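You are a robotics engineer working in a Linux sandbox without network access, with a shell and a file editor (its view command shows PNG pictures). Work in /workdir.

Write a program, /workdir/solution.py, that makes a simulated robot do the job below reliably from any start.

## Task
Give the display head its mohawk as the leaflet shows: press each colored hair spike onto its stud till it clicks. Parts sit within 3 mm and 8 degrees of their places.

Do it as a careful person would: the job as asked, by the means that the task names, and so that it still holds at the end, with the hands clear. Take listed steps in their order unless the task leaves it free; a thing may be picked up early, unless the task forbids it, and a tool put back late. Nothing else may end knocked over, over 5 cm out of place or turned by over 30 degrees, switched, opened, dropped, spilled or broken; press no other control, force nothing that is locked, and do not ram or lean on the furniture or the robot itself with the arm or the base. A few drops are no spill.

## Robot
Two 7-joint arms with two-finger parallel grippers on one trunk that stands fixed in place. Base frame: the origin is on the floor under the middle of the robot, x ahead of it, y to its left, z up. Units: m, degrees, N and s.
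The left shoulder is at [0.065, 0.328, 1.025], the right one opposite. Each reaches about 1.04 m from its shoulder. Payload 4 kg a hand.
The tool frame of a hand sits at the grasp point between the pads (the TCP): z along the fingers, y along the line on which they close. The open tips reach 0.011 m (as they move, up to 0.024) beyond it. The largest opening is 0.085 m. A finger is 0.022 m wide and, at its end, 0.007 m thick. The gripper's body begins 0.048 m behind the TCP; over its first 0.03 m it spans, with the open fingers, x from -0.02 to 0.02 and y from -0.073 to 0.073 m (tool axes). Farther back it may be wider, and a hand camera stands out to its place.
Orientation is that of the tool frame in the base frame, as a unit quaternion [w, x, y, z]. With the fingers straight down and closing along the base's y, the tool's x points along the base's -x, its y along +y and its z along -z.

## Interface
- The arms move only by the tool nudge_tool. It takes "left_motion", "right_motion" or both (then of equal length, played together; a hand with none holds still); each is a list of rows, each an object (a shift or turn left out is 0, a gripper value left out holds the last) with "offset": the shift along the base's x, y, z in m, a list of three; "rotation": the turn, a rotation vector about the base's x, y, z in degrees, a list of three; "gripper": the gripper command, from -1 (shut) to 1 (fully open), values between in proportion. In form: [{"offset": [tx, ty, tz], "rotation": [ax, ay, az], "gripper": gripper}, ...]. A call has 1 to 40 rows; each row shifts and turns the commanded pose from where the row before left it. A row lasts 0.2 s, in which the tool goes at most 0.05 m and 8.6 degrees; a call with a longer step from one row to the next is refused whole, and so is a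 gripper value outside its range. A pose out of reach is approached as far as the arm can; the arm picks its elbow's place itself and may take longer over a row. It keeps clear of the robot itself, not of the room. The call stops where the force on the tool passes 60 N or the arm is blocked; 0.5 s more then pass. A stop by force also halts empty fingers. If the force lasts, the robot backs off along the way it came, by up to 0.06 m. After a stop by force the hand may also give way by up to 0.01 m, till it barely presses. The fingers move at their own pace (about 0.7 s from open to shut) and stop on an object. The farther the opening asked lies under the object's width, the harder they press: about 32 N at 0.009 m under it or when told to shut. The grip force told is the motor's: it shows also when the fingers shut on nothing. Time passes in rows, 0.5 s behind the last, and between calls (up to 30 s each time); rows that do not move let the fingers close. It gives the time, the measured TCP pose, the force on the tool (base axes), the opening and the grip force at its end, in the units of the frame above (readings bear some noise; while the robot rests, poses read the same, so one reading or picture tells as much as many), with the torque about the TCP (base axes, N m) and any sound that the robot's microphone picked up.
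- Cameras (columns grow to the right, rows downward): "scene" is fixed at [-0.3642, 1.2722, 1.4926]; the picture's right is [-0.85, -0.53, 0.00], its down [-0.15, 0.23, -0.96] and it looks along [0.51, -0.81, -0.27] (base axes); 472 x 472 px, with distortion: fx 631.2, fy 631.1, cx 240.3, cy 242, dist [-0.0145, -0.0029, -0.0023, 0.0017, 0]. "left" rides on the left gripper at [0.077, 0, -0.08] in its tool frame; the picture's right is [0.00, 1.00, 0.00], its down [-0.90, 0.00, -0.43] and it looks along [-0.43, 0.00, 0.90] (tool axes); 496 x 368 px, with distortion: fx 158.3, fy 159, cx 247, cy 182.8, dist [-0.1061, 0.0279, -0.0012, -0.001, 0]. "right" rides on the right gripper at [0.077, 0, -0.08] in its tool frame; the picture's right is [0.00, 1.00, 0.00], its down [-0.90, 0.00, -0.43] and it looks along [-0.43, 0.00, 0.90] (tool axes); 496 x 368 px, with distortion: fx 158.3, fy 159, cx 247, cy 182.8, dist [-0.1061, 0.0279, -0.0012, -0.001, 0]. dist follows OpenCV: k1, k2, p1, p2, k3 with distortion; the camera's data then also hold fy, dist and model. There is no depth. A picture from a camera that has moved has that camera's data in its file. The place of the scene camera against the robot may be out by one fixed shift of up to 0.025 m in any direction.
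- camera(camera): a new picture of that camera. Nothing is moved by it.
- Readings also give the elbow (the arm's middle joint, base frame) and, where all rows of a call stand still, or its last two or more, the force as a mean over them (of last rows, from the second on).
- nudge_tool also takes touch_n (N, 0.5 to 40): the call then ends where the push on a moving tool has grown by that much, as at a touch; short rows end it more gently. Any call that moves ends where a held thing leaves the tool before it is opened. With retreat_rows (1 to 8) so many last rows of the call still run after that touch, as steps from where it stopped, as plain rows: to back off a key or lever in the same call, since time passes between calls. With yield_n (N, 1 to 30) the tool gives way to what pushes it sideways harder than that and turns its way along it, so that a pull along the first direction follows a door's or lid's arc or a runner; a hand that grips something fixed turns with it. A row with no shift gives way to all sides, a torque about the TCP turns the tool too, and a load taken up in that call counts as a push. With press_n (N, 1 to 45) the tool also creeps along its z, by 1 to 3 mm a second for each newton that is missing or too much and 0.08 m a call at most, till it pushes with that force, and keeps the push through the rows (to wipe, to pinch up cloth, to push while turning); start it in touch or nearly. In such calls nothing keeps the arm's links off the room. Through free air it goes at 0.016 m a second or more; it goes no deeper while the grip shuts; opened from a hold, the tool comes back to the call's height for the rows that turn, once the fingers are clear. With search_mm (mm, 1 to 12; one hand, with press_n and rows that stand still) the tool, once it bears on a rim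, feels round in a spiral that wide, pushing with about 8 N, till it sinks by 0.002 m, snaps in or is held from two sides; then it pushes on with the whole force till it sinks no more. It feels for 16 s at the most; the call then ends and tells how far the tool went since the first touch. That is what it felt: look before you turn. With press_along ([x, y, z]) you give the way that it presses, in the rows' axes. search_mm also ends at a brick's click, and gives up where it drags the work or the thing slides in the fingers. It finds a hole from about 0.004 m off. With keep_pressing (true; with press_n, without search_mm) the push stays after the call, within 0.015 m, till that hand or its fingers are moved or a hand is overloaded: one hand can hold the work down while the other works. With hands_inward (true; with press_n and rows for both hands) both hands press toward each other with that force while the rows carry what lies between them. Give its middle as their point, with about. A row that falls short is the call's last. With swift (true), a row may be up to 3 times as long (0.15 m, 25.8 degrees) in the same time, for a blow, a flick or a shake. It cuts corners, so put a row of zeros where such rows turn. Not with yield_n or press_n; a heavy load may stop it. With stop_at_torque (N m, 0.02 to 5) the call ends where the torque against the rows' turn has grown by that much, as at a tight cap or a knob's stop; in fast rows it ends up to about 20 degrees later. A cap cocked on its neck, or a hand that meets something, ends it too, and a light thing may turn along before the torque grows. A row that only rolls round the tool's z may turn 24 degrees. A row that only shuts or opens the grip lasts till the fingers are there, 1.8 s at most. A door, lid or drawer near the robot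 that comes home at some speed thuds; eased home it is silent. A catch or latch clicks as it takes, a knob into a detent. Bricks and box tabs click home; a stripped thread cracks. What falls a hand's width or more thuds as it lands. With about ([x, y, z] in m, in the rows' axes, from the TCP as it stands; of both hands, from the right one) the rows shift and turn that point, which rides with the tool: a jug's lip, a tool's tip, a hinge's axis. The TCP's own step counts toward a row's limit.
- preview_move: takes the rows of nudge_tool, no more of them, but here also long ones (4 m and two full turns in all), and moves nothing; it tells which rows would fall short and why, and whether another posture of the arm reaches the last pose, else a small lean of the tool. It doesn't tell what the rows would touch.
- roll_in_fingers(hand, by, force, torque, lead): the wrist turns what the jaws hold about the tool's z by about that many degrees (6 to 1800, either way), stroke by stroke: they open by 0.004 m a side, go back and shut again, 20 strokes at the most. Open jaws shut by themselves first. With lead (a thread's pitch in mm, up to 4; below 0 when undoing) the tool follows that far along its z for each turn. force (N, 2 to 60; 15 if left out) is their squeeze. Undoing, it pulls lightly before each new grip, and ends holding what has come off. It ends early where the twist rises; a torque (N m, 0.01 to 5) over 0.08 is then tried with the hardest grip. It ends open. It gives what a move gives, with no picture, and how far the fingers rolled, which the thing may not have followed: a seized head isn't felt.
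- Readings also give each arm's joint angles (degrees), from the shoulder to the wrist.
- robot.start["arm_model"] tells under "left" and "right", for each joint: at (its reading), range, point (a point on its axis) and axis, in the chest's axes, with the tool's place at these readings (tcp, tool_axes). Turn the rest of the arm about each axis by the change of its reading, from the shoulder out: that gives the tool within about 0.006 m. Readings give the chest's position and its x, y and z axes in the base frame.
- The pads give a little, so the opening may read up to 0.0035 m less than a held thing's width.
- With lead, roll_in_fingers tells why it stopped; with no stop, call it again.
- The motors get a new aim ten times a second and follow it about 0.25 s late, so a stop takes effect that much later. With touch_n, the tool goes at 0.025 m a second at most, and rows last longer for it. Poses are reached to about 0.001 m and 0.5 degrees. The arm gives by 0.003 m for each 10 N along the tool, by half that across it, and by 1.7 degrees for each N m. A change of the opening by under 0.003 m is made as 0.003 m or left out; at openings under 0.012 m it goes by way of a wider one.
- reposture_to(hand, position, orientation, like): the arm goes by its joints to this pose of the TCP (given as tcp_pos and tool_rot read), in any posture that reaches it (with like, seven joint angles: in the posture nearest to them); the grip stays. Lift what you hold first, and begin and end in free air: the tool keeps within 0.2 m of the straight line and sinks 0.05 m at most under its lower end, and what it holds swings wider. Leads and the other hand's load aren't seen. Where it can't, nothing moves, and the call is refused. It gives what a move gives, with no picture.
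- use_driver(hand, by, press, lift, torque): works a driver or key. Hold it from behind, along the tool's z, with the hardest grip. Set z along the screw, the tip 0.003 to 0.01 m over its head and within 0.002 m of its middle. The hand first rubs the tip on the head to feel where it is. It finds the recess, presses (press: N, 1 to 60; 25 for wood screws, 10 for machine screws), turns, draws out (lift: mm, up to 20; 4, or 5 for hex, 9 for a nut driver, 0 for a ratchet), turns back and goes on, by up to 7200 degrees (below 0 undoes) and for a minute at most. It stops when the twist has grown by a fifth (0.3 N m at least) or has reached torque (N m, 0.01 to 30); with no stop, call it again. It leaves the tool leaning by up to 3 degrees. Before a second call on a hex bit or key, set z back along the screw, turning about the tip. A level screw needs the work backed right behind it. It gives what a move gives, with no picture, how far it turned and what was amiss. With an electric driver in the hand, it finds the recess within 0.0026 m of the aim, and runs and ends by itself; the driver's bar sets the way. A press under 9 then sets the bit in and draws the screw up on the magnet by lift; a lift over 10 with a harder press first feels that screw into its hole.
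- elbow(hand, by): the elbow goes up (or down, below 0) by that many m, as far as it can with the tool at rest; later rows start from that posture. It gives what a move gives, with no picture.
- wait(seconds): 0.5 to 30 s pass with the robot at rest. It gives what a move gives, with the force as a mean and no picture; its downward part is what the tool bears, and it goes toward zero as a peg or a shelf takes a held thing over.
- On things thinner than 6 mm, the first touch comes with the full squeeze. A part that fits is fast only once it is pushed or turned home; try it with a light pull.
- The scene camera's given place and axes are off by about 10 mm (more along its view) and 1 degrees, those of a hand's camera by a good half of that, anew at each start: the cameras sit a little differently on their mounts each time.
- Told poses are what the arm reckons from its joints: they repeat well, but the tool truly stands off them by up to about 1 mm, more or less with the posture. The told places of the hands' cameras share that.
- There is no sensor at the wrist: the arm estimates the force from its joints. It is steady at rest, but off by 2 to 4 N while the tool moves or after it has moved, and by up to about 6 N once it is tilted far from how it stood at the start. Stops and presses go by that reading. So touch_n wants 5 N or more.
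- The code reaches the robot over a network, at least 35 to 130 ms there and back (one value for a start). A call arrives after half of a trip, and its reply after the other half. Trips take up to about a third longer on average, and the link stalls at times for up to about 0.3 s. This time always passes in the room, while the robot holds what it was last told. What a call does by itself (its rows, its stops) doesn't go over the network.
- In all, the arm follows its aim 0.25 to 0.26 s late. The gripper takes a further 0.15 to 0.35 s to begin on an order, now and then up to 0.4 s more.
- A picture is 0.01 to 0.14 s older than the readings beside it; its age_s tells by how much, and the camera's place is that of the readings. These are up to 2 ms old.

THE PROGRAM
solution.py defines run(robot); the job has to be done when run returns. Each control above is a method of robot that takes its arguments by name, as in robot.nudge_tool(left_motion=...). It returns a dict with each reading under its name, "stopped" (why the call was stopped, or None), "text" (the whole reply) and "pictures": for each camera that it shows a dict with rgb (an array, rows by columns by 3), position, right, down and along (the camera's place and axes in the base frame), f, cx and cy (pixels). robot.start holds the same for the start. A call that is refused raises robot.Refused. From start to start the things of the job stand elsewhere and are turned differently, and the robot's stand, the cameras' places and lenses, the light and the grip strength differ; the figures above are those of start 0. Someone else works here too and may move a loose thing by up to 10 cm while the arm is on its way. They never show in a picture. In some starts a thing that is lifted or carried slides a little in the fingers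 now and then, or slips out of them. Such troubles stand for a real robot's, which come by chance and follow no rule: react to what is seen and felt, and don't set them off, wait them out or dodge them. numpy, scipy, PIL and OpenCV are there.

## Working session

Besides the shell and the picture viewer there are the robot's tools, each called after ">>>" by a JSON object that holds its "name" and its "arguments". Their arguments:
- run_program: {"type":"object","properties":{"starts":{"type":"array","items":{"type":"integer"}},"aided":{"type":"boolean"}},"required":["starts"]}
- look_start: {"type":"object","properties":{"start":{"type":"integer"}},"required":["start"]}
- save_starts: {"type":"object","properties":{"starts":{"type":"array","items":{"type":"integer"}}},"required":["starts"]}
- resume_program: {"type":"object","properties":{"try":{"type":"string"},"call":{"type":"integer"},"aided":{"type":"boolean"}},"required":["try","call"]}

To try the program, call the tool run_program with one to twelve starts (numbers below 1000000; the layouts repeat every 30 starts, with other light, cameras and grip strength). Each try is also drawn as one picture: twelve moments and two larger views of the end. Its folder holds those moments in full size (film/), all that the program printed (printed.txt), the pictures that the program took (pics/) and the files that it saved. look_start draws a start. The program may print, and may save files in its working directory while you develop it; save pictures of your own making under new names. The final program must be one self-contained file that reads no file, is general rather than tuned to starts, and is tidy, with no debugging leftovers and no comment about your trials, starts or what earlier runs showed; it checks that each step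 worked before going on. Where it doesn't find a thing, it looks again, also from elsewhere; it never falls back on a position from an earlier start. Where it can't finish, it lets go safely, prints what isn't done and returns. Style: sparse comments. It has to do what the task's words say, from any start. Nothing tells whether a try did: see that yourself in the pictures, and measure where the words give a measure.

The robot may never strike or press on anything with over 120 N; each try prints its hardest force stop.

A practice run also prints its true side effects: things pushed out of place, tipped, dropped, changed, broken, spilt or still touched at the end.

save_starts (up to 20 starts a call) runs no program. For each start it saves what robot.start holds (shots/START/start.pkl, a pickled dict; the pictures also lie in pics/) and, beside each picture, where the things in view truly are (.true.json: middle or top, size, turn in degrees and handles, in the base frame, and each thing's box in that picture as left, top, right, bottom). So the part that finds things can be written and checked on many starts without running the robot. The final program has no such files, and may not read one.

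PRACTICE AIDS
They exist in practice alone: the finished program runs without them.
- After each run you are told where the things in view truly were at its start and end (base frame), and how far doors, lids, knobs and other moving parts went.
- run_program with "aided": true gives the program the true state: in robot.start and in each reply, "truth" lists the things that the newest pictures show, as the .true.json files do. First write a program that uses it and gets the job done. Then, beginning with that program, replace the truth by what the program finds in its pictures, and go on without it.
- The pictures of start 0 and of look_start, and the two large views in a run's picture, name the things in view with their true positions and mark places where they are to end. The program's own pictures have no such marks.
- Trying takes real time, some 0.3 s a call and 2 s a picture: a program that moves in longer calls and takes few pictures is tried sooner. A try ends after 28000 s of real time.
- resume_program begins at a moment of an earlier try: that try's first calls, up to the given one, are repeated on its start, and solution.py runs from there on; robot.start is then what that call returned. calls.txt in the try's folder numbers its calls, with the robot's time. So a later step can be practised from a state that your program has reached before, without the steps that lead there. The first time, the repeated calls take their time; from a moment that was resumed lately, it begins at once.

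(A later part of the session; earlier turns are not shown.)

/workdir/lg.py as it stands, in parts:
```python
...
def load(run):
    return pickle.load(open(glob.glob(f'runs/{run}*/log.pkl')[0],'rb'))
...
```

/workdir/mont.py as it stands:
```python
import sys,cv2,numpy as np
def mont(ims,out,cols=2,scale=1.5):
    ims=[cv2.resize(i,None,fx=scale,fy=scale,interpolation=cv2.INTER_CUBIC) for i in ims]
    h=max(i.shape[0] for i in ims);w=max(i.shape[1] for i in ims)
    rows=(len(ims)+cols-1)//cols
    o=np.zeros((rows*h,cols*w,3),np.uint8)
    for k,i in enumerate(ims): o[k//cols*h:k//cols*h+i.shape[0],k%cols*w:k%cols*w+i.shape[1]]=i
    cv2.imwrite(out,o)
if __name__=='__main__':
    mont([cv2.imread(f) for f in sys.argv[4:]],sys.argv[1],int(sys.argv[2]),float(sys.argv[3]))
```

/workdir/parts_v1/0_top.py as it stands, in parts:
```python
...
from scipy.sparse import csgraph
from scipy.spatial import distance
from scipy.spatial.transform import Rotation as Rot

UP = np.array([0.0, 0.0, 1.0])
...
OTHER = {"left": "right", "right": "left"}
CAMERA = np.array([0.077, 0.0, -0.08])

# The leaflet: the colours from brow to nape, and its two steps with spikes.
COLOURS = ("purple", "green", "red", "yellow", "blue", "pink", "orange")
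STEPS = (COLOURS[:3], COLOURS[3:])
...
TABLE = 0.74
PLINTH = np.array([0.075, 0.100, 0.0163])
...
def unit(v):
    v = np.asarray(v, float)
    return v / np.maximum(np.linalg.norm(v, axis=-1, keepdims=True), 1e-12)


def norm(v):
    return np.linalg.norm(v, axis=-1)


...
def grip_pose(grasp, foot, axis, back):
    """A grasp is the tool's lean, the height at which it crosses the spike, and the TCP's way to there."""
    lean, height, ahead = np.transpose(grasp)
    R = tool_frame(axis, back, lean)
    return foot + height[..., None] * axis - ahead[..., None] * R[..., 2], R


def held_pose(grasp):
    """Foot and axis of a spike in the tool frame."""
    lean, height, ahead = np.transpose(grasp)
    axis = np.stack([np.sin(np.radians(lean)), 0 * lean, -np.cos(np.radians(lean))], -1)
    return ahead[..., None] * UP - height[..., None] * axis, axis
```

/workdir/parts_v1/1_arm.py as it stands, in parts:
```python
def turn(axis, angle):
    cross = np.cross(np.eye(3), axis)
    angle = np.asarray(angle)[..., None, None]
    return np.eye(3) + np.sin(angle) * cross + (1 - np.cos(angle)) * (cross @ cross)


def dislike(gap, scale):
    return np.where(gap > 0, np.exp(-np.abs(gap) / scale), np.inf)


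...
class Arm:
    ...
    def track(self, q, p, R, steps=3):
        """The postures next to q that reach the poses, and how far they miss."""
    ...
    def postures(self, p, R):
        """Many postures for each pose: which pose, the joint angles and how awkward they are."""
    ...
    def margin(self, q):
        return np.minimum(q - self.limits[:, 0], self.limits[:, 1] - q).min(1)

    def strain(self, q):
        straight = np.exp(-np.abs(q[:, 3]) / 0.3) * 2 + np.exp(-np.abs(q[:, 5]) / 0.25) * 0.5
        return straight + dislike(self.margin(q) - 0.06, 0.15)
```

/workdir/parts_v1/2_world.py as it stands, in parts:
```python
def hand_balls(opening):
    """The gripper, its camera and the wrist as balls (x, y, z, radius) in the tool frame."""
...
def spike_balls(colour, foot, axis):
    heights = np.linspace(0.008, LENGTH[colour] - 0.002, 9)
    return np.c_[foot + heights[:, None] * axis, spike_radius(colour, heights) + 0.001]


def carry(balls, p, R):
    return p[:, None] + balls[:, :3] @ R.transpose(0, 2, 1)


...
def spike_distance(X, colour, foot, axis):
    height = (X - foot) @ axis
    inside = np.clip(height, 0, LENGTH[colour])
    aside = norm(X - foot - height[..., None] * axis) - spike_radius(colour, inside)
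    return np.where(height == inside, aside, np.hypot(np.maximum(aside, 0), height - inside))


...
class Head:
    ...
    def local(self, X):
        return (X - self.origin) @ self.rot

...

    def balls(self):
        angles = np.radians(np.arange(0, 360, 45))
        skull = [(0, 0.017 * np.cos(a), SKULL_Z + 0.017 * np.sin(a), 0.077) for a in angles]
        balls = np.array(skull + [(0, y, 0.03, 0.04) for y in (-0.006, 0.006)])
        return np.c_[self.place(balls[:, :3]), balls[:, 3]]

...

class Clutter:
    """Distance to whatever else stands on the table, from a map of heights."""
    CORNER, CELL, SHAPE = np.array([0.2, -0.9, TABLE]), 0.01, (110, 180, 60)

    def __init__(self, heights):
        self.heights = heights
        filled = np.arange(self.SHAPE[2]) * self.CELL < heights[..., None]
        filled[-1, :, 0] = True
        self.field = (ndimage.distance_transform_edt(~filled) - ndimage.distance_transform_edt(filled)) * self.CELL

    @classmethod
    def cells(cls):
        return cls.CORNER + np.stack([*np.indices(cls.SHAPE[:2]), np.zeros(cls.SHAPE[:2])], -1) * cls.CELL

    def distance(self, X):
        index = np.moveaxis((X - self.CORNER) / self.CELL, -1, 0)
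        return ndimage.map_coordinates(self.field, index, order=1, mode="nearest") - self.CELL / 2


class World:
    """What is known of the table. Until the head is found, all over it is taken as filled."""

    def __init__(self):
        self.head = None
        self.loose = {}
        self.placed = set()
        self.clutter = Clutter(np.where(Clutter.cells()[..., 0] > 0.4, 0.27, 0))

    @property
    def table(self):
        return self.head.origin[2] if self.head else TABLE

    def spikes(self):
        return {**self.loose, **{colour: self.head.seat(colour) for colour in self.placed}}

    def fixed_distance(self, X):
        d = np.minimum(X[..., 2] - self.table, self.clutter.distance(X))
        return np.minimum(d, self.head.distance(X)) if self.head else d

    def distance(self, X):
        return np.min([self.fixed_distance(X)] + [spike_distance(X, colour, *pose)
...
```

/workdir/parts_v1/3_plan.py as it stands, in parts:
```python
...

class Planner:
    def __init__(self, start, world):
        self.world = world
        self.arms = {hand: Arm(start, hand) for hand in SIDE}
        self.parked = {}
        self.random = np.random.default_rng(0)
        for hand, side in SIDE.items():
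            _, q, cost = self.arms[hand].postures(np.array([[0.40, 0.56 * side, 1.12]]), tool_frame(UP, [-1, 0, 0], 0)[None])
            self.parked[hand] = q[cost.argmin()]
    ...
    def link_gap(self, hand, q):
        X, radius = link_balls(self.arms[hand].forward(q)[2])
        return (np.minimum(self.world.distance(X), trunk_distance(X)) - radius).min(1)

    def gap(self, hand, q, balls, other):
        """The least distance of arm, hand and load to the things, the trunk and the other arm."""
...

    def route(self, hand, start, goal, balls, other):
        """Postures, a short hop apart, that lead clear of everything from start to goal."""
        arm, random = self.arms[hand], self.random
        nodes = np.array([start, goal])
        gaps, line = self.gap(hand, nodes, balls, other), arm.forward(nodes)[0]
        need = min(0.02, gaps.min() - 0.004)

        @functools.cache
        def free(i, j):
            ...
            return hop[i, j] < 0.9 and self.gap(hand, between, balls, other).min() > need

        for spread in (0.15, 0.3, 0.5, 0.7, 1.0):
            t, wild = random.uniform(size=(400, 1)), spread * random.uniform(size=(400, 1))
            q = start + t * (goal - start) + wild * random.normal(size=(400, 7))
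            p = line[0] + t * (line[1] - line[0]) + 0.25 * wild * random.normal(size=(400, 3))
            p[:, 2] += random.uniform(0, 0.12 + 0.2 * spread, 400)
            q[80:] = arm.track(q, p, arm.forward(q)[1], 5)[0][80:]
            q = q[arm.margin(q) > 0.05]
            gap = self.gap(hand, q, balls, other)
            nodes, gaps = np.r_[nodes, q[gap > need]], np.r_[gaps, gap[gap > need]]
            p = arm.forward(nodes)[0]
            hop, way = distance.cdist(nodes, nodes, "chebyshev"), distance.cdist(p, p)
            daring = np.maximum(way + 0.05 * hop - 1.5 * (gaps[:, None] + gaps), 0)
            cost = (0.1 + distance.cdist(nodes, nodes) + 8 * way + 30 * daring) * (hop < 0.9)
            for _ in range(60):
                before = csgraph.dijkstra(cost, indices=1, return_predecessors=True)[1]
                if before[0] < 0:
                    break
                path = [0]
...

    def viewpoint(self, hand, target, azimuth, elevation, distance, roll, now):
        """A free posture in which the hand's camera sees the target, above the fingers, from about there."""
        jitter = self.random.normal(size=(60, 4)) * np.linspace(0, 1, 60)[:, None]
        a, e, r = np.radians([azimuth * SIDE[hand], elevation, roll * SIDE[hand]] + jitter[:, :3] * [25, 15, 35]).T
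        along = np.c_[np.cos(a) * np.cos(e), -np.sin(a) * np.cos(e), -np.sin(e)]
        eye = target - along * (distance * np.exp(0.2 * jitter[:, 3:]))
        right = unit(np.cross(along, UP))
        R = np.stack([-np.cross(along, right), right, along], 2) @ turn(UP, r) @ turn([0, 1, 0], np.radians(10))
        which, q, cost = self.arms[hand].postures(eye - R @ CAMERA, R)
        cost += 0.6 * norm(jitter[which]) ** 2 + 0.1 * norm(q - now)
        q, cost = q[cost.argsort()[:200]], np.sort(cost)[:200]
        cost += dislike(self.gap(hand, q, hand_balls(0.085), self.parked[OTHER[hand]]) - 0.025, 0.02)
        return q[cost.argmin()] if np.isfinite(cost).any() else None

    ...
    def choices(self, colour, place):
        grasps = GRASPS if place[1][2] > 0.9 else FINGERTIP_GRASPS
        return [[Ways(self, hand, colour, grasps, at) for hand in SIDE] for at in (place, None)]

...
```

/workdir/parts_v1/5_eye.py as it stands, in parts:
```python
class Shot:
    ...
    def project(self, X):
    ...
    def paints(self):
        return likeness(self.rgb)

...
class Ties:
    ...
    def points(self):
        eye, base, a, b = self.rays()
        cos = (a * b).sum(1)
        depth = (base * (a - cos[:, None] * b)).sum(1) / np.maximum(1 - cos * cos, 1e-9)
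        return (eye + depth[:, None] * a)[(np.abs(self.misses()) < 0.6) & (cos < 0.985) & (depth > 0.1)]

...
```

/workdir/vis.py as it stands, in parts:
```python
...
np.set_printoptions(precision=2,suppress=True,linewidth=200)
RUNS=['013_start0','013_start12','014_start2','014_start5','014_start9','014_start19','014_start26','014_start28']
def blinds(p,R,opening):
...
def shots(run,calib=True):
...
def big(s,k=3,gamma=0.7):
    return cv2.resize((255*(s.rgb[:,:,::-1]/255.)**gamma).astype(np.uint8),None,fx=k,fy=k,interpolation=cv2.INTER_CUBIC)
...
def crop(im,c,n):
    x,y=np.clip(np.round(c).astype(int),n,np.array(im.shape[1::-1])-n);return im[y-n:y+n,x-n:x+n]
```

View /workdir/tmp/a.png

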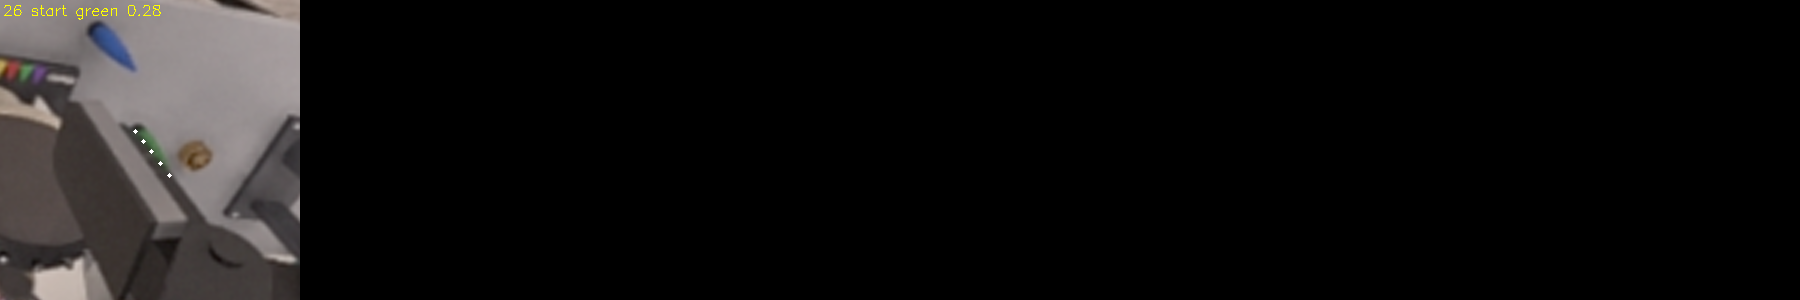

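```bash
cd /workdir && python - <<'EOF'
s=open('parts/0_top.py').read()
s+='''

def grasp_of(foot, axis):
    ahead = foot[2] - foot[0] * axis[2] / axis[0]
    return np.array([np.degrees(np.arctan2(axis[0], -axis[2])), -foot[0] / axis[0], ahead])
'''
s=s[:s.index('\n\ndef grasp_of')]
s=s.replace('CAMERA = np.array([0.077, 0.0, -0.08])\n','CAMERA = np.array([0.077, 0.0, -0.08])\nNOTHING = np.zeros((0, 4))\n')
open('parts/0_top.py','w').write(s)

s=open('parts/2_world.py').read()
a=s.index('class Clutter:')
s=s[:a]+'''class Clutter:
    """Distance to whatever else may stand on the table, from a map of heights."""
    CORNER, CELL, SHAPE = np.array([0.2, -0.9, TABLE]), 0.01, (110, 180, 60)

    def __init__(self, heights):
        filled = np.arange(self.SHAPE[2]) * self.CELL < heights[..., None]
        filled[-1, :, 0] = True
        self.field = (ndimage.distance_transform_edt(~filled) - ndimage.distance_transform_edt(filled)) * self.CELL

    @classmethod
    def cells(cls):
        return cls.CORNER + np.stack([*np.indices(cls.SHAPE[:2]), np.zeros(cls.SHAPE[:2])], -1) * cls.CELL

    def distance(self, X):
        index = np.moveaxis((X - self.CORNER) / self.CELL, -1, 0)
        return ndimage.map_coordinates(self.field, index, order=1, mode="nearest") - self.CELL / 2


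def outside(points, X):
    """How far X lies outside the points' convex outline on the table."""
    sides = ConvexHull(points[:, :2]).equations
    return (X[..., :2] @ sides[:, :2].T + sides[:, 2]).max(-1)


class World:
    """What is known of the table. Until the head is found, all over it is taken as filled."""

    def __init__(self):
        self.head = None
        self.loose = {}
        self.placed = set()
        self.workspace = np.zeros((0, 3))
        self.clutter = Clutter(np.where(Clutter.cells()[..., 0] > 0.4, 0.27, 0))

    def spikes(self):
        return {**self.loose, **{colour: self.head.seat(colour) for colour in self.placed}}

    def balls(self, without=None):
        return np.concatenate([NOTHING] + [spike_balls(colour, *pose) for colour, pose in self.spikes().items()
                                           if colour != without])

    def fixed_distance(self, X):
        d = np.minimum(X[..., 2] - TABLE, self.clutter.distance(X))
        return np.minimum(d, self.head.distance(X)) if self.head else d

    def distance(self, X):
        return np.min([self.fixed_distance(X)] + [spike_distance(X, colour, *pose)
                                                  for colour, pose in self.spikes().items()], 0)

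    def fence(self, sights, floor=0.0):
        """Take the room as filled at the sighted points, and from a little beyond the job's parts on."""
        cells = Clutter.cells()
        margins = np.array([(x, side * y, 0) for x, y in ((0.025, 0.09), (-0.5, 0.45)) for side in (1, -1)])
        beyond = outside((self.workspace[:, None] + margins @ self.head.rot.T).reshape(-1, 3), cells)
        for colour, pose in self.loose.items():
            beyond = np.minimum(beyond, spike_distance(cells, colour, *pose) - 0.04)
        heights = np.clip(2 * beyond, floor * (cells[..., 0] > 0.4), 0.28)
        for point in sights:
            near = norm(cells[..., :2] - point[:2]) < 0.015
            heights[near] = np.maximum(heights[near], point[2] - TABLE)
        self.clutter = Clutter(heights)
'''
s=s.replace('''    def balls(self):
        angles''','''    def corners(self):
        return self.place([PLINTH * (x, y, 0) for x in (1, -1) for y in (1, -1)])

    def balls(self):
        angles''')
open('parts/2_world.py','w').write(s)
s=open('parts/0_top.py').read()
s=s.replace('from scipy.spatial import distance\n','from scipy.spatial import ConvexHull, distance\n')
open('parts/0_top.py','w').write(s)

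s=open('parts/3_plan.py').read()
a=s.index('class Planner:');b=s.index('    def viewpoint(')
head='''

def grasp_set(leans, heights, aheads):
    return np.array(list(itertools.product(leans, heights, aheads)))


PRESSING = grasp_set((25, 35, 45, 55, 65), (0.030, 0.038, 0.046), [0.012])
STANDING = grasp_set((-35, -20, 0, 15, 30, 45, 60, 72), (0.032, 0.048), [0.016])
LYING = grasp_set((58, 66, 74, 80, 94, 110, 125), (0.026, 0.036), (0.020, 0.0225))
HOVER, GAP, RETREAT, SPRING = 0.11, 0.015, 0.085, 0.035

Way = collections.namedtuple("Way", "hand grasp back q opening lift place")


def upright(axis):
    return axis[2] > 0.9


def fit_for_pressing(grasp):
    return ((grasp > [18, 0.02, 0.002]) & (grasp < [70, 0.054, 0.018])).all()


def grasp_cost(grasps):
    lean, height, ahead = grasps.T
    return np.minimum(((lean - 42) / 25) ** 2 * 0.5, 1.5) + np.abs(height - 0.03) * 30 + (ahead > 0.021)


def standoff(head, axis):
    return 0.04 * axis - 0.06 * head.rot[:, 0]


class Ways:
    """Every grasp, side and posture in which a hand can visit a spike's place on the table, or its seat.

    In a tight place the hand opens less and comes along its fingers.
    """

    def __init__(self, planner, hand, colour, grasps, place=None, tight=False):
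        world, arm = planner.world, planner.arms[hand]
        self.hand, self.grasps, self.place = hand, grasps, place
        foot, axis = place or world.head.seat(colour)
        first = UP if abs(axis[2]) < 0.5 else world.head.rot[:, 0]
        backs = turn(axis, np.radians(np.arange(0, 360, 10))) @ first
        grasp, back = np.indices((len(grasps), len(backs))).reshape(2, -1)
        p, R = grip_pose(grasps[grasp], foot, axis, backs[back])
        lift = HOVER * unit(0.3 * UP - tight * R[:, :, 2])
        if place:
            path = np.array([p + part * lift for part in (1, 0.7, 0.45, 0.2, 0)])
            stops, self.opening, self.scale = path[::2], 0.031 if tight else 0.040, 0.008
        else:
            entry, over, out = p + standoff(world.head, axis), p + GAP * axis, p - RETREAT * R[:, :, 2]
            path = [entry, (entry + 2 * over) / 3, over, p, 0.8 * p + 0.2 * out, (p + out) / 2, out]
            stops, self.opening, self.scale = [entry, over, p - SPRING * axis, out], 0.028, 0.003
        balls = hand_balls(self.opening)
        radius = np.tile(balls[:, 3] + (balls[:, 2] < -0.03) * (0.002 if tight else 0.008), len(path))
        X = np.concatenate([carry(balls, stop, R) for stop in path], 1)
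        room = dislike((world.fixed_distance(X) - radius).min(1), self.scale) + tight
        palm = balls[balls[:, 2] < -0.045]
        room += dislike(np.array([(spike_distance(palm[:, :3], colour, *held_pose(g)) - palm[:, 3]).min() - 0.004
                                  for g in grasps]), 0.003)[grasp]
        if place:
            spike = spike_balls(colour, foot, axis)
            rising = spike[:, None, None, :3] + np.linspace(0.2, 1, 5)[:, None, None] * lift
            room += dislike((world.head.distance(rising) - spike[:, 3, None, None]).min((0, 1)) + 0.003, 0.003)
        free = np.flatnonzero(np.isfinite(room))
        others = [other for other in COLOURS if other != colour]
        self.loose_gaps, self.seat_gaps = (
            {other: (spike_distance(X[free], other, *poses[other]) - radius).min(1) for other in others if other in poses}
            for poses in (world.loose, {other: world.head.seat(other) for other in others}))
        self.pose, self.q, cost = arm.postures(stops[0][free], R[free])
        which, q = free[self.pose], self.q
        for stop in stops:
            last, (q, miss) = q, arm.track(q, stop[which], R[which])
            cost += 0.4 * arm.strain(q) + 0.3 * norm(q - last) ** 2 + np.where(miss < 2e-3, 0, np.inf)
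            cost += 0.5 * dislike(planner.link_gap(hand, q) - 0.015, 0.02)
        self.grasp, self.back, self.lift = grasp[which], backs[back[which]], lift[which]
        self.base = cost + room[which]

    def cost(self, placed):
        gaps = [gap for other, gap in self.seat_gaps.items() if other in placed]
        gaps += [gap for other, gap in self.loose_gaps.items() if other not in placed]
        return self.base + sum(2 * dislike(gap[self.pose], self.scale) for gap in gaps)

    def least(self, placed):
        least = np.full(len(self.grasps), np.inf)
        np.minimum.at(least, self.grasp, self.cost(placed))
        return least

    def way(self, i):
        return Way(self.hand, self.grasps[self.grasp[i]], self.back[i], self.q[i], self.opening, self.lift[i], self.place)


def carry_cost(a, b):
    """Between postures, with a load; it is not carried through the straight wrist gladly."""
    return 0.15 * norm(a - b) + 1.5 * (a[..., 5] * b[..., 5] < 0.02)


'''
tail='''    def viewpoint(self, hand, target, view, balls, now):
        """A free posture in which the hand's camera sees the target, above the fingers, from about there."""
        azimuth, elevation, reach, roll = view
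        jitter = self.random.normal(size=(60, 4)) * np.linspace(0, 1, 60)[:, None]
        a, e, r = np.radians([azimuth * SIDE[hand], elevation, roll * SIDE[hand]] + jitter[:, :3] * [25, 15, 35]).T
        along = np.c_[np.cos(a) * np.cos(e), -np.sin(a) * np.cos(e), -np.sin(e)]
        eye = target - along * (reach * np.exp(0.2 * jitter[:, 3:]))
        right = unit(np.cross(along, UP))
        R = np.stack([-np.cross(along, right), right, along], 2) @ turn(UP, r) @ turn([0, 1, 0], np.radians(10))
        which, q, cost = self.arms[hand].postures(eye - R @ CAMERA, R)
        cost += 0.6 * norm(jitter[which]) ** 2 + 0.5 * carry_cost(q, now)
        q, cost = q[cost.argsort()[:200]], np.sort(cost)[:200]
        cost += dislike(self.gap(hand, q, balls, self.parked[OTHER[hand]]) - 0.025, 0.02)
        return q[cost.argmin()] if np.isfinite(cost).any() else None

    def best_pick(self, pairs, now):
        """Of pairs of ways to take a spike and to put it, the cheapest way to take it that has a sequel."""
        best = np.inf, None
        for pick, drop in pairs:
            take = pick.cost(self.world.placed) + grasp_cost(pick.grasps)[pick.grasp] + 0.03 * norm(pick.q - now[pick.hand])
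            put = drop.cost(self.world.placed)
            for grasp in range(len(pick.grasps)):
                i, j = (np.flatnonzero(np.isfinite(cost) & (ways.grasp == grasp)) for ways, cost in ((pick, take), (drop, put)))
                cost = take[i, None] + put[j] + carry_cost(pick.q[i, None], drop.q[j])
                if cost.size and cost.min() < best[0]:
                    best = cost.min(), pick.way(i[cost.min(1).argmin()])
        return best[1]

    def best_drop(self, choices, now):
        costs = [ways.cost(self.world.placed) + carry_cost(now, ways.q) for ways in choices]
        found = [(cost.min(), i) for i, cost in enumerate(costs) if np.isfinite(cost).any()]
        return choices[min(found)[1]].way(costs[min(found)[1]].argmin()) if found else None

    def free_places(self, colour, standing):
        """Roomy places, within the part of the table that the job's parts have stood on."""
        world = self.world
        cells = Clutter.cells()[::2, ::2].reshape(-1, 3)
        cells = cells[outside(world.workspace, cells) < 0.015]
        axes = [UP] if standing else [world.head.rot @ unit([0, side, -0.07]) for side in (1, -1)]
        places = []
        for axis in axes:
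            feet = cells if standing else cells + 0.0104 * UP - 0.035 * axis
            X = feet[:, None] + spike_balls(colour, np.zeros(3), axis)[:, :3]
            room = np.min([world.head.distance(X), world.clutter.distance(X)]
                          + [spike_distance(X, other, *pose) for other, pose in world.spikes().items()], 0).min(1)
            for _ in range(6 // len(axes)):
                best = room.argmax()
                places += [(feet[best], axis)] * bool(room[best] > 0.03)
                room[norm(feet - feet[best]) < 0.07] = 0
        return places

    def relay(self, colour, now):
        """A way to take a spike that cannot go onto the head as it is, and to set it down better."""
        place = self.world.loose[colour]
        grasps = STANDING if upright(place[1]) else LYING
        picks = [Ways(self, hand, colour, grasps, place, tight) for hand in SIDE for tight in (False, True)]
        picks = [pick for pick in picks if np.isfinite(pick.cost(self.world.placed)).any()]
        for standing in (True, upright(place[1])):
            drops = [Ways(self, hand, colour, grasps, spot) for hand in {pick.hand for pick in picks}
                     for spot in self.free_places(colour, standing)]
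            way = self.best_pick([(pick, drop) for pick in picks for drop in drops if pick.hand == drop.hand], now)
            if way:
                return way
        return None

    def next_pick(self, todo, now):
        """Which spike of this step to take next, so that the others can still follow, and how."""
        world = self.world
        seats = {(colour, hand): Ways(self, hand, colour, PRESSING) for colour in todo for hand in SIDE}
        direct = {colour: [(Ways(self, hand, colour, PRESSING, world.loose[colour], tight), seats[colour, hand])
                           for hand in SIDE for tight in (False, True) if upright(world.loose[colour][1])]
                  for colour in todo}

        @functools.cache
        def price(colour, placed):
            costs = [pick.least(placed) + seat.least(placed) + grasp_cost(PRESSING) for pick, seat in direct[colour]]
            return np.min(costs + [np.minimum(seats[colour, hand].least(placed) + 10, 100) for hand in SIDE])

        def total(order):
            return sum(price(colour, frozenset(world.placed.union(order[:i]))) for i, colour in enumerate(order))

        order = min(itertools.permutations(todo), key=total)
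        print('   order', order, [round(float(price(c, frozenset(world.placed.union(order[:i])))), 2) for i, c in enumerate(order)])  # DEV
        for colour in order:
            way = self.best_pick(direct[colour], now) or self.relay(colour, now)
            if way:
                return colour, way
        return None, None

    def seat_way(self, hand, colour, grasp, now):
        return self.best_drop([Ways(self, hand, colour, grasp[None])], now) if fit_for_pressing(grasp) else None

    def rest_way(self, hand, colour, grasp, now):
        for standing in (True, False):
            way = self.best_drop([Ways(self, hand, colour, grasp[None], spot)
                                  for spot in self.free_places(colour, standing)], now)
            if way:
                return way
        return None
'''
mid=s[a:b].replace("def route(self, hand, start, goal, balls, other):","def route(self, hand, start, goal, balls, other, loaded):")
mid=mid.replace('''            q = q[arm.margin(q) > 0.05]
''','''            q = q[arm.margin(q) > 0.05]
            if loaded and start[5] * goal[5] > 0 and spread < 0.7:
                q = q[q[:, 5] * np.sign(goal[5]) > 0.25]
''')
open('parts/3_plan.py','w').write(head+mid+tail)
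EOF
cat > simplan.py <<'EOF'
import sys,pickle,json,glob,time
exec(''.join(open(f).read() for f in sorted(glob.glob('parts/[0-3]_*.py'))))
np.set_printoptions(precision=2,suppress=True,linewidth=200)
import builtins
def print(*a):
    if not str(a[0]).startswith('   order'): builtins.print(*a,flush=True)
    else: global last; last=a[2][0]
def scene(s):
    T={}
    for k in (s,s+30,s+60):
        for f in glob.glob(f'shots/{k}/pics/*.true.json'):
            for t in json.load(open(f))['things']: T[t['name']]=t
    st=pickle.load(open(f'shots/{s}/start.pkl','rb'))
    w=World();h=T['display head'];w.head=Head([*h['centre'][:2],0.74,np.radians(h['yaw']+90)])
    for c in COLOURS:
        w.loose[c]=(np.r_[T[c+' hair spike']['centre'][:2],0.74],UP) if c+' hair spike' in T else (w.head.place([0.05,-0.2,0]),UP)
    w.workspace=np.r_[w.head.corners(),[p[0] for p in w.loose.values()]];w.fence([])
    return st,w,T
if __name__=='__main__':
  for s in map(int,sys.argv[1:]):
    st,w,T=scene(s);P=Planner(st,w);now=dict(P.parked);out=[];t0=time.time()
    for step in STEPS:
        while todo:=[c for c in step if c not in w.placed]:
            c,pick=P.next_pick(todo,now)
            if pick is None: out.append(f'{todo} NO WAY');w.placed.add(todo[0]);del w.loose[todo[0]];continue
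            h=pick.hand;o=P.parked[OTHER[h]]
            r1=P.route(h,P.parked[h],pick.q,hand_balls(pick.opening),o,False)
            del w.loose[c]
            seat=P.seat_way(h,c,pick.grasp,pick.q)
            if seat is None or pick.grasp[2]>0.013:
                rest=P.rest_way(h,c,pick.grasp,pick.q);out.append(f'{c} RELAY {pick.grasp} {w.head.local(rest.place[0])}');w.loose[c]=rest.place
                if len(out)>15: sys.exit(str(out))
                continue
            r2=P.route(h,pick.q,seat.q,np.r_[hand_balls(0.023),spike_balls(c,*held_pose(pick.grasp))],o,True)
            out.append('%s %s %d/%d%s%s %.1f %s,%s'%(c[:3],h[0],pick.grasp[0],pick.grasp[1]*1000,'T'*(pick.opening<.035),'X'*int(pick.q[5]*seat.q[5]<0.02),last,r1 is not None and len(r1),r2 is not None and len(r2)))
            w.placed.add(c)
    print(s,' | '.join(out),round(time.time()-t0))
EOF
(OMP_NUM_THREADS=1 timeout 560 python simplan.py 0 1 2 3 4 5 6 7 > tmp/s1.txt 2>&1 & OMP_NUM_THREADS=1 timeout 560 python simplan.py 8 9 10 11 12 13 14 15 > tmp/s2.txt 2>&1; wait); cat tmp/s1.txt tmp/s2.txt
```

```text
0 red l 45/30 1.1 4,2 | pur l 45/38 1.9 5,3 | gre l 25/38 1.6 3,2 | ora l 55/30 1.5 3,5 | pin r 55/38 2.0 3,6 | blu l 35/30 1.2 2,3 | yel l 25/46 2.9 2,4 32
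1 red r 35/30 1.0 2,2 | pur r 45/30 1.6 3,3 | gre l 25/46 2.1 3,1 | ora r 45/30 1.6 4,3 | yel l 55/46 2.5 3,8 | blu r 35/30 1.2 4,6 | pin r 25/38 1.5 2,1 33
2 red r 45/30 1.3 3,2 | pur l 35/46 4.0 4,3 | gre l 25/46 2.1 4,2 | ora l 45/30 2.0 3,6 | pin l 45/30 1.5 6,4 | blu l 35/30 1.2 2,3 | yel l 45/46 3.0 2,7 36
3 red r 45/30 1.3 3,2 | pur l 35/30 1.9 4,3 | gre l 25/46 2.7 3,3 | ora l 55/30 1.7 3,6 | pin r 45/46 1.4 4,1 | blu l 45/38 1.5 3,4 | yel l 65/46 3.4 4,8 33
4 red r 45/30 1.1 2,3 | pur r 45/30 1.5 3,4 | gre l 25/38 1.8 3,1 | ora r 45/30 1.6 5,4 | yel l 45/46 2.2 3,8 | blu r 35/30 1.2 3,2 | pin r 25/38 1.6 2,1 35
5 pur r 55/46 2.8 3,4 | gre r 45/30 1.6 5,4 | red r 45/30 1.1 2,2 | yel r 55/30 2.1 5,8 | ora r 45/30 1.6 4,3 | pin r 45/38 1.3 3,6 | blu r 25/46 1.7 3,2 34
6 pur r 35/30 2.7 2,5 | gre r 45/30 1.3 5,4 | red r 35/30 1.1 2,2 | yel l 45/46 2.6 4,5 | blu r 45/30 1.3 5,5 | pin r 35/30 1.3 2,1 | ora r 25/38 1.8 4,3 37
7 red r 45/30 1.5 3,2 | pur r 55/30 2.1 4,5 | gre l 25/38 1.6 2,1 | ora l 55/30 1.6 3,6 | pin l 45/30 1.4 5,4 | blu l 35/30 1.4 4,4 | yel l 25/46 1.9 2,2 42
8 pur r 55/30 2.6 3,3 | gre l 35/30 1.3 4,1 | red r 45/38 1.6 3,2 | yel l 45/46 1.9 2,8 | ora l 55/30 1.6 3,4 | blu r 45/30 1.9 5,2 | pin r 25/46 2.5 3,1 34
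9 red r 45/30 1.8 3,3 | pur r 55/30 1.9 4,5 | gre l 25/46 2.5 3,3 | ora l 45/30 2.5 3,4 | pin r 45/46 1.5 4,1 | blu l 35/30 1.3 2,2 | yel l 55/46 3.1 4,6 30
10 pur r 55/30 2.1 3,3 | gre l 35/30 1.4 4,1 | red r 45/30 1.5 3,2 | ora r 45/30 1.6 4,3 | pin l 45/30 1.6 5,3 | blu l 35/30 1.3 4,4 | yel l 65/46 3.5 4,6 37
11 pur r 45/30 1.2 3,5 | gre r 45/30 1.7 5,3 | red r 35/30 1.0 3,2 | yel r 45/30 2.3 6,5 | ora r 35/30 1.7 4,4 | pin r 35/30 1.2 4,1 | blu r 25/46 1.7 3,2 39
12 pur r 45/38 2.6 3,4 | gre l 25/38 1.4 2,1 | red r 45/30 1.2 3,2 | yel l 55/46 2.0 5,6 | ora l 55/30 1.8 3,5 | blu r 45/30 1.2 4,3 | pin r 35/46 2.1 3,2 37
13 red l 45/30 1.1 4,2 | pur l 45/30 2.0 4,3 | gre l 25/38 1.7 2,2 | ora l 55/30 1.6 3,5 | pin r 35/46 1.6 3,3 | blu l 45/38 1.4 2,4 | yel l 25/46 2.6 3,3 32
14 pur r 45/46 2.9 3,5 | gre l 25/38 1.4 3,1 | red r 45/30 1.2 3,2 | ora l 55/30 2.2 3,6 | yel l 55/46 2.4 6,8 | blu r 45/30 1.3 5,2 | pin r 25/38 1.9 3,1 36
15 pur r 35/30 1.8 2,4 | gre r 45/30 1.4 4,4 | red r 35/30 1.1 3,2 | blu r 35/30 1.1 4,3 | ora r 45/30 2.3 5,3 | pin r 25/38 1.8 2,1 | yel l 65/46 3.5 4,4 44
```

```bash
cd /workdir && cat > t14.py <<'EOF'
from vis import *
S,M=shots('014_start28');s=[s for s in S if s.tag=='standoff purple'][0];p,R=s.tool;c=s.project(p+0.012*R[:,2])
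ims=[crop(big(s,8,.6),c*8,300),crop(cv2.resize(np.uint8(255*s.paints['purple']),None,fx=8,fy=8,interpolation=0),c*8,300)[...,None].repeat(3,2)]
x,y=c.astype(int);print(s.rgb[y-24:y+24:3,x],s.rgb[y,x-22:x+22:3].T)
mont(ims,'tmp/a.png',2,1)
EOF
python t14.py | tr '\n' ' '
```

```text
[[ 26  23  24]  [ 27  24  25]  [ 30  27  28]  [ 29  26  27]  [ 32  28  29]  [ 48  35  63]  [ 49  29  78]  [ 46  26  77]  [ 49  27  79]  [ 50  27  79]  [ 44  27  71]  [ 39  25  61]  [ 26  18  36]  [ 29  22  37]  [102 100 111]  [101 101 111]] [[67 66 43 14 14 21 30 52 49 41 29 16 10 32 64]  [66 64 43 12 11 13 18 31 26 23 17 10  6 32 62]  [70 68 45 16 20 31 49 82 81 68 47 27 17 34 67]] 
```

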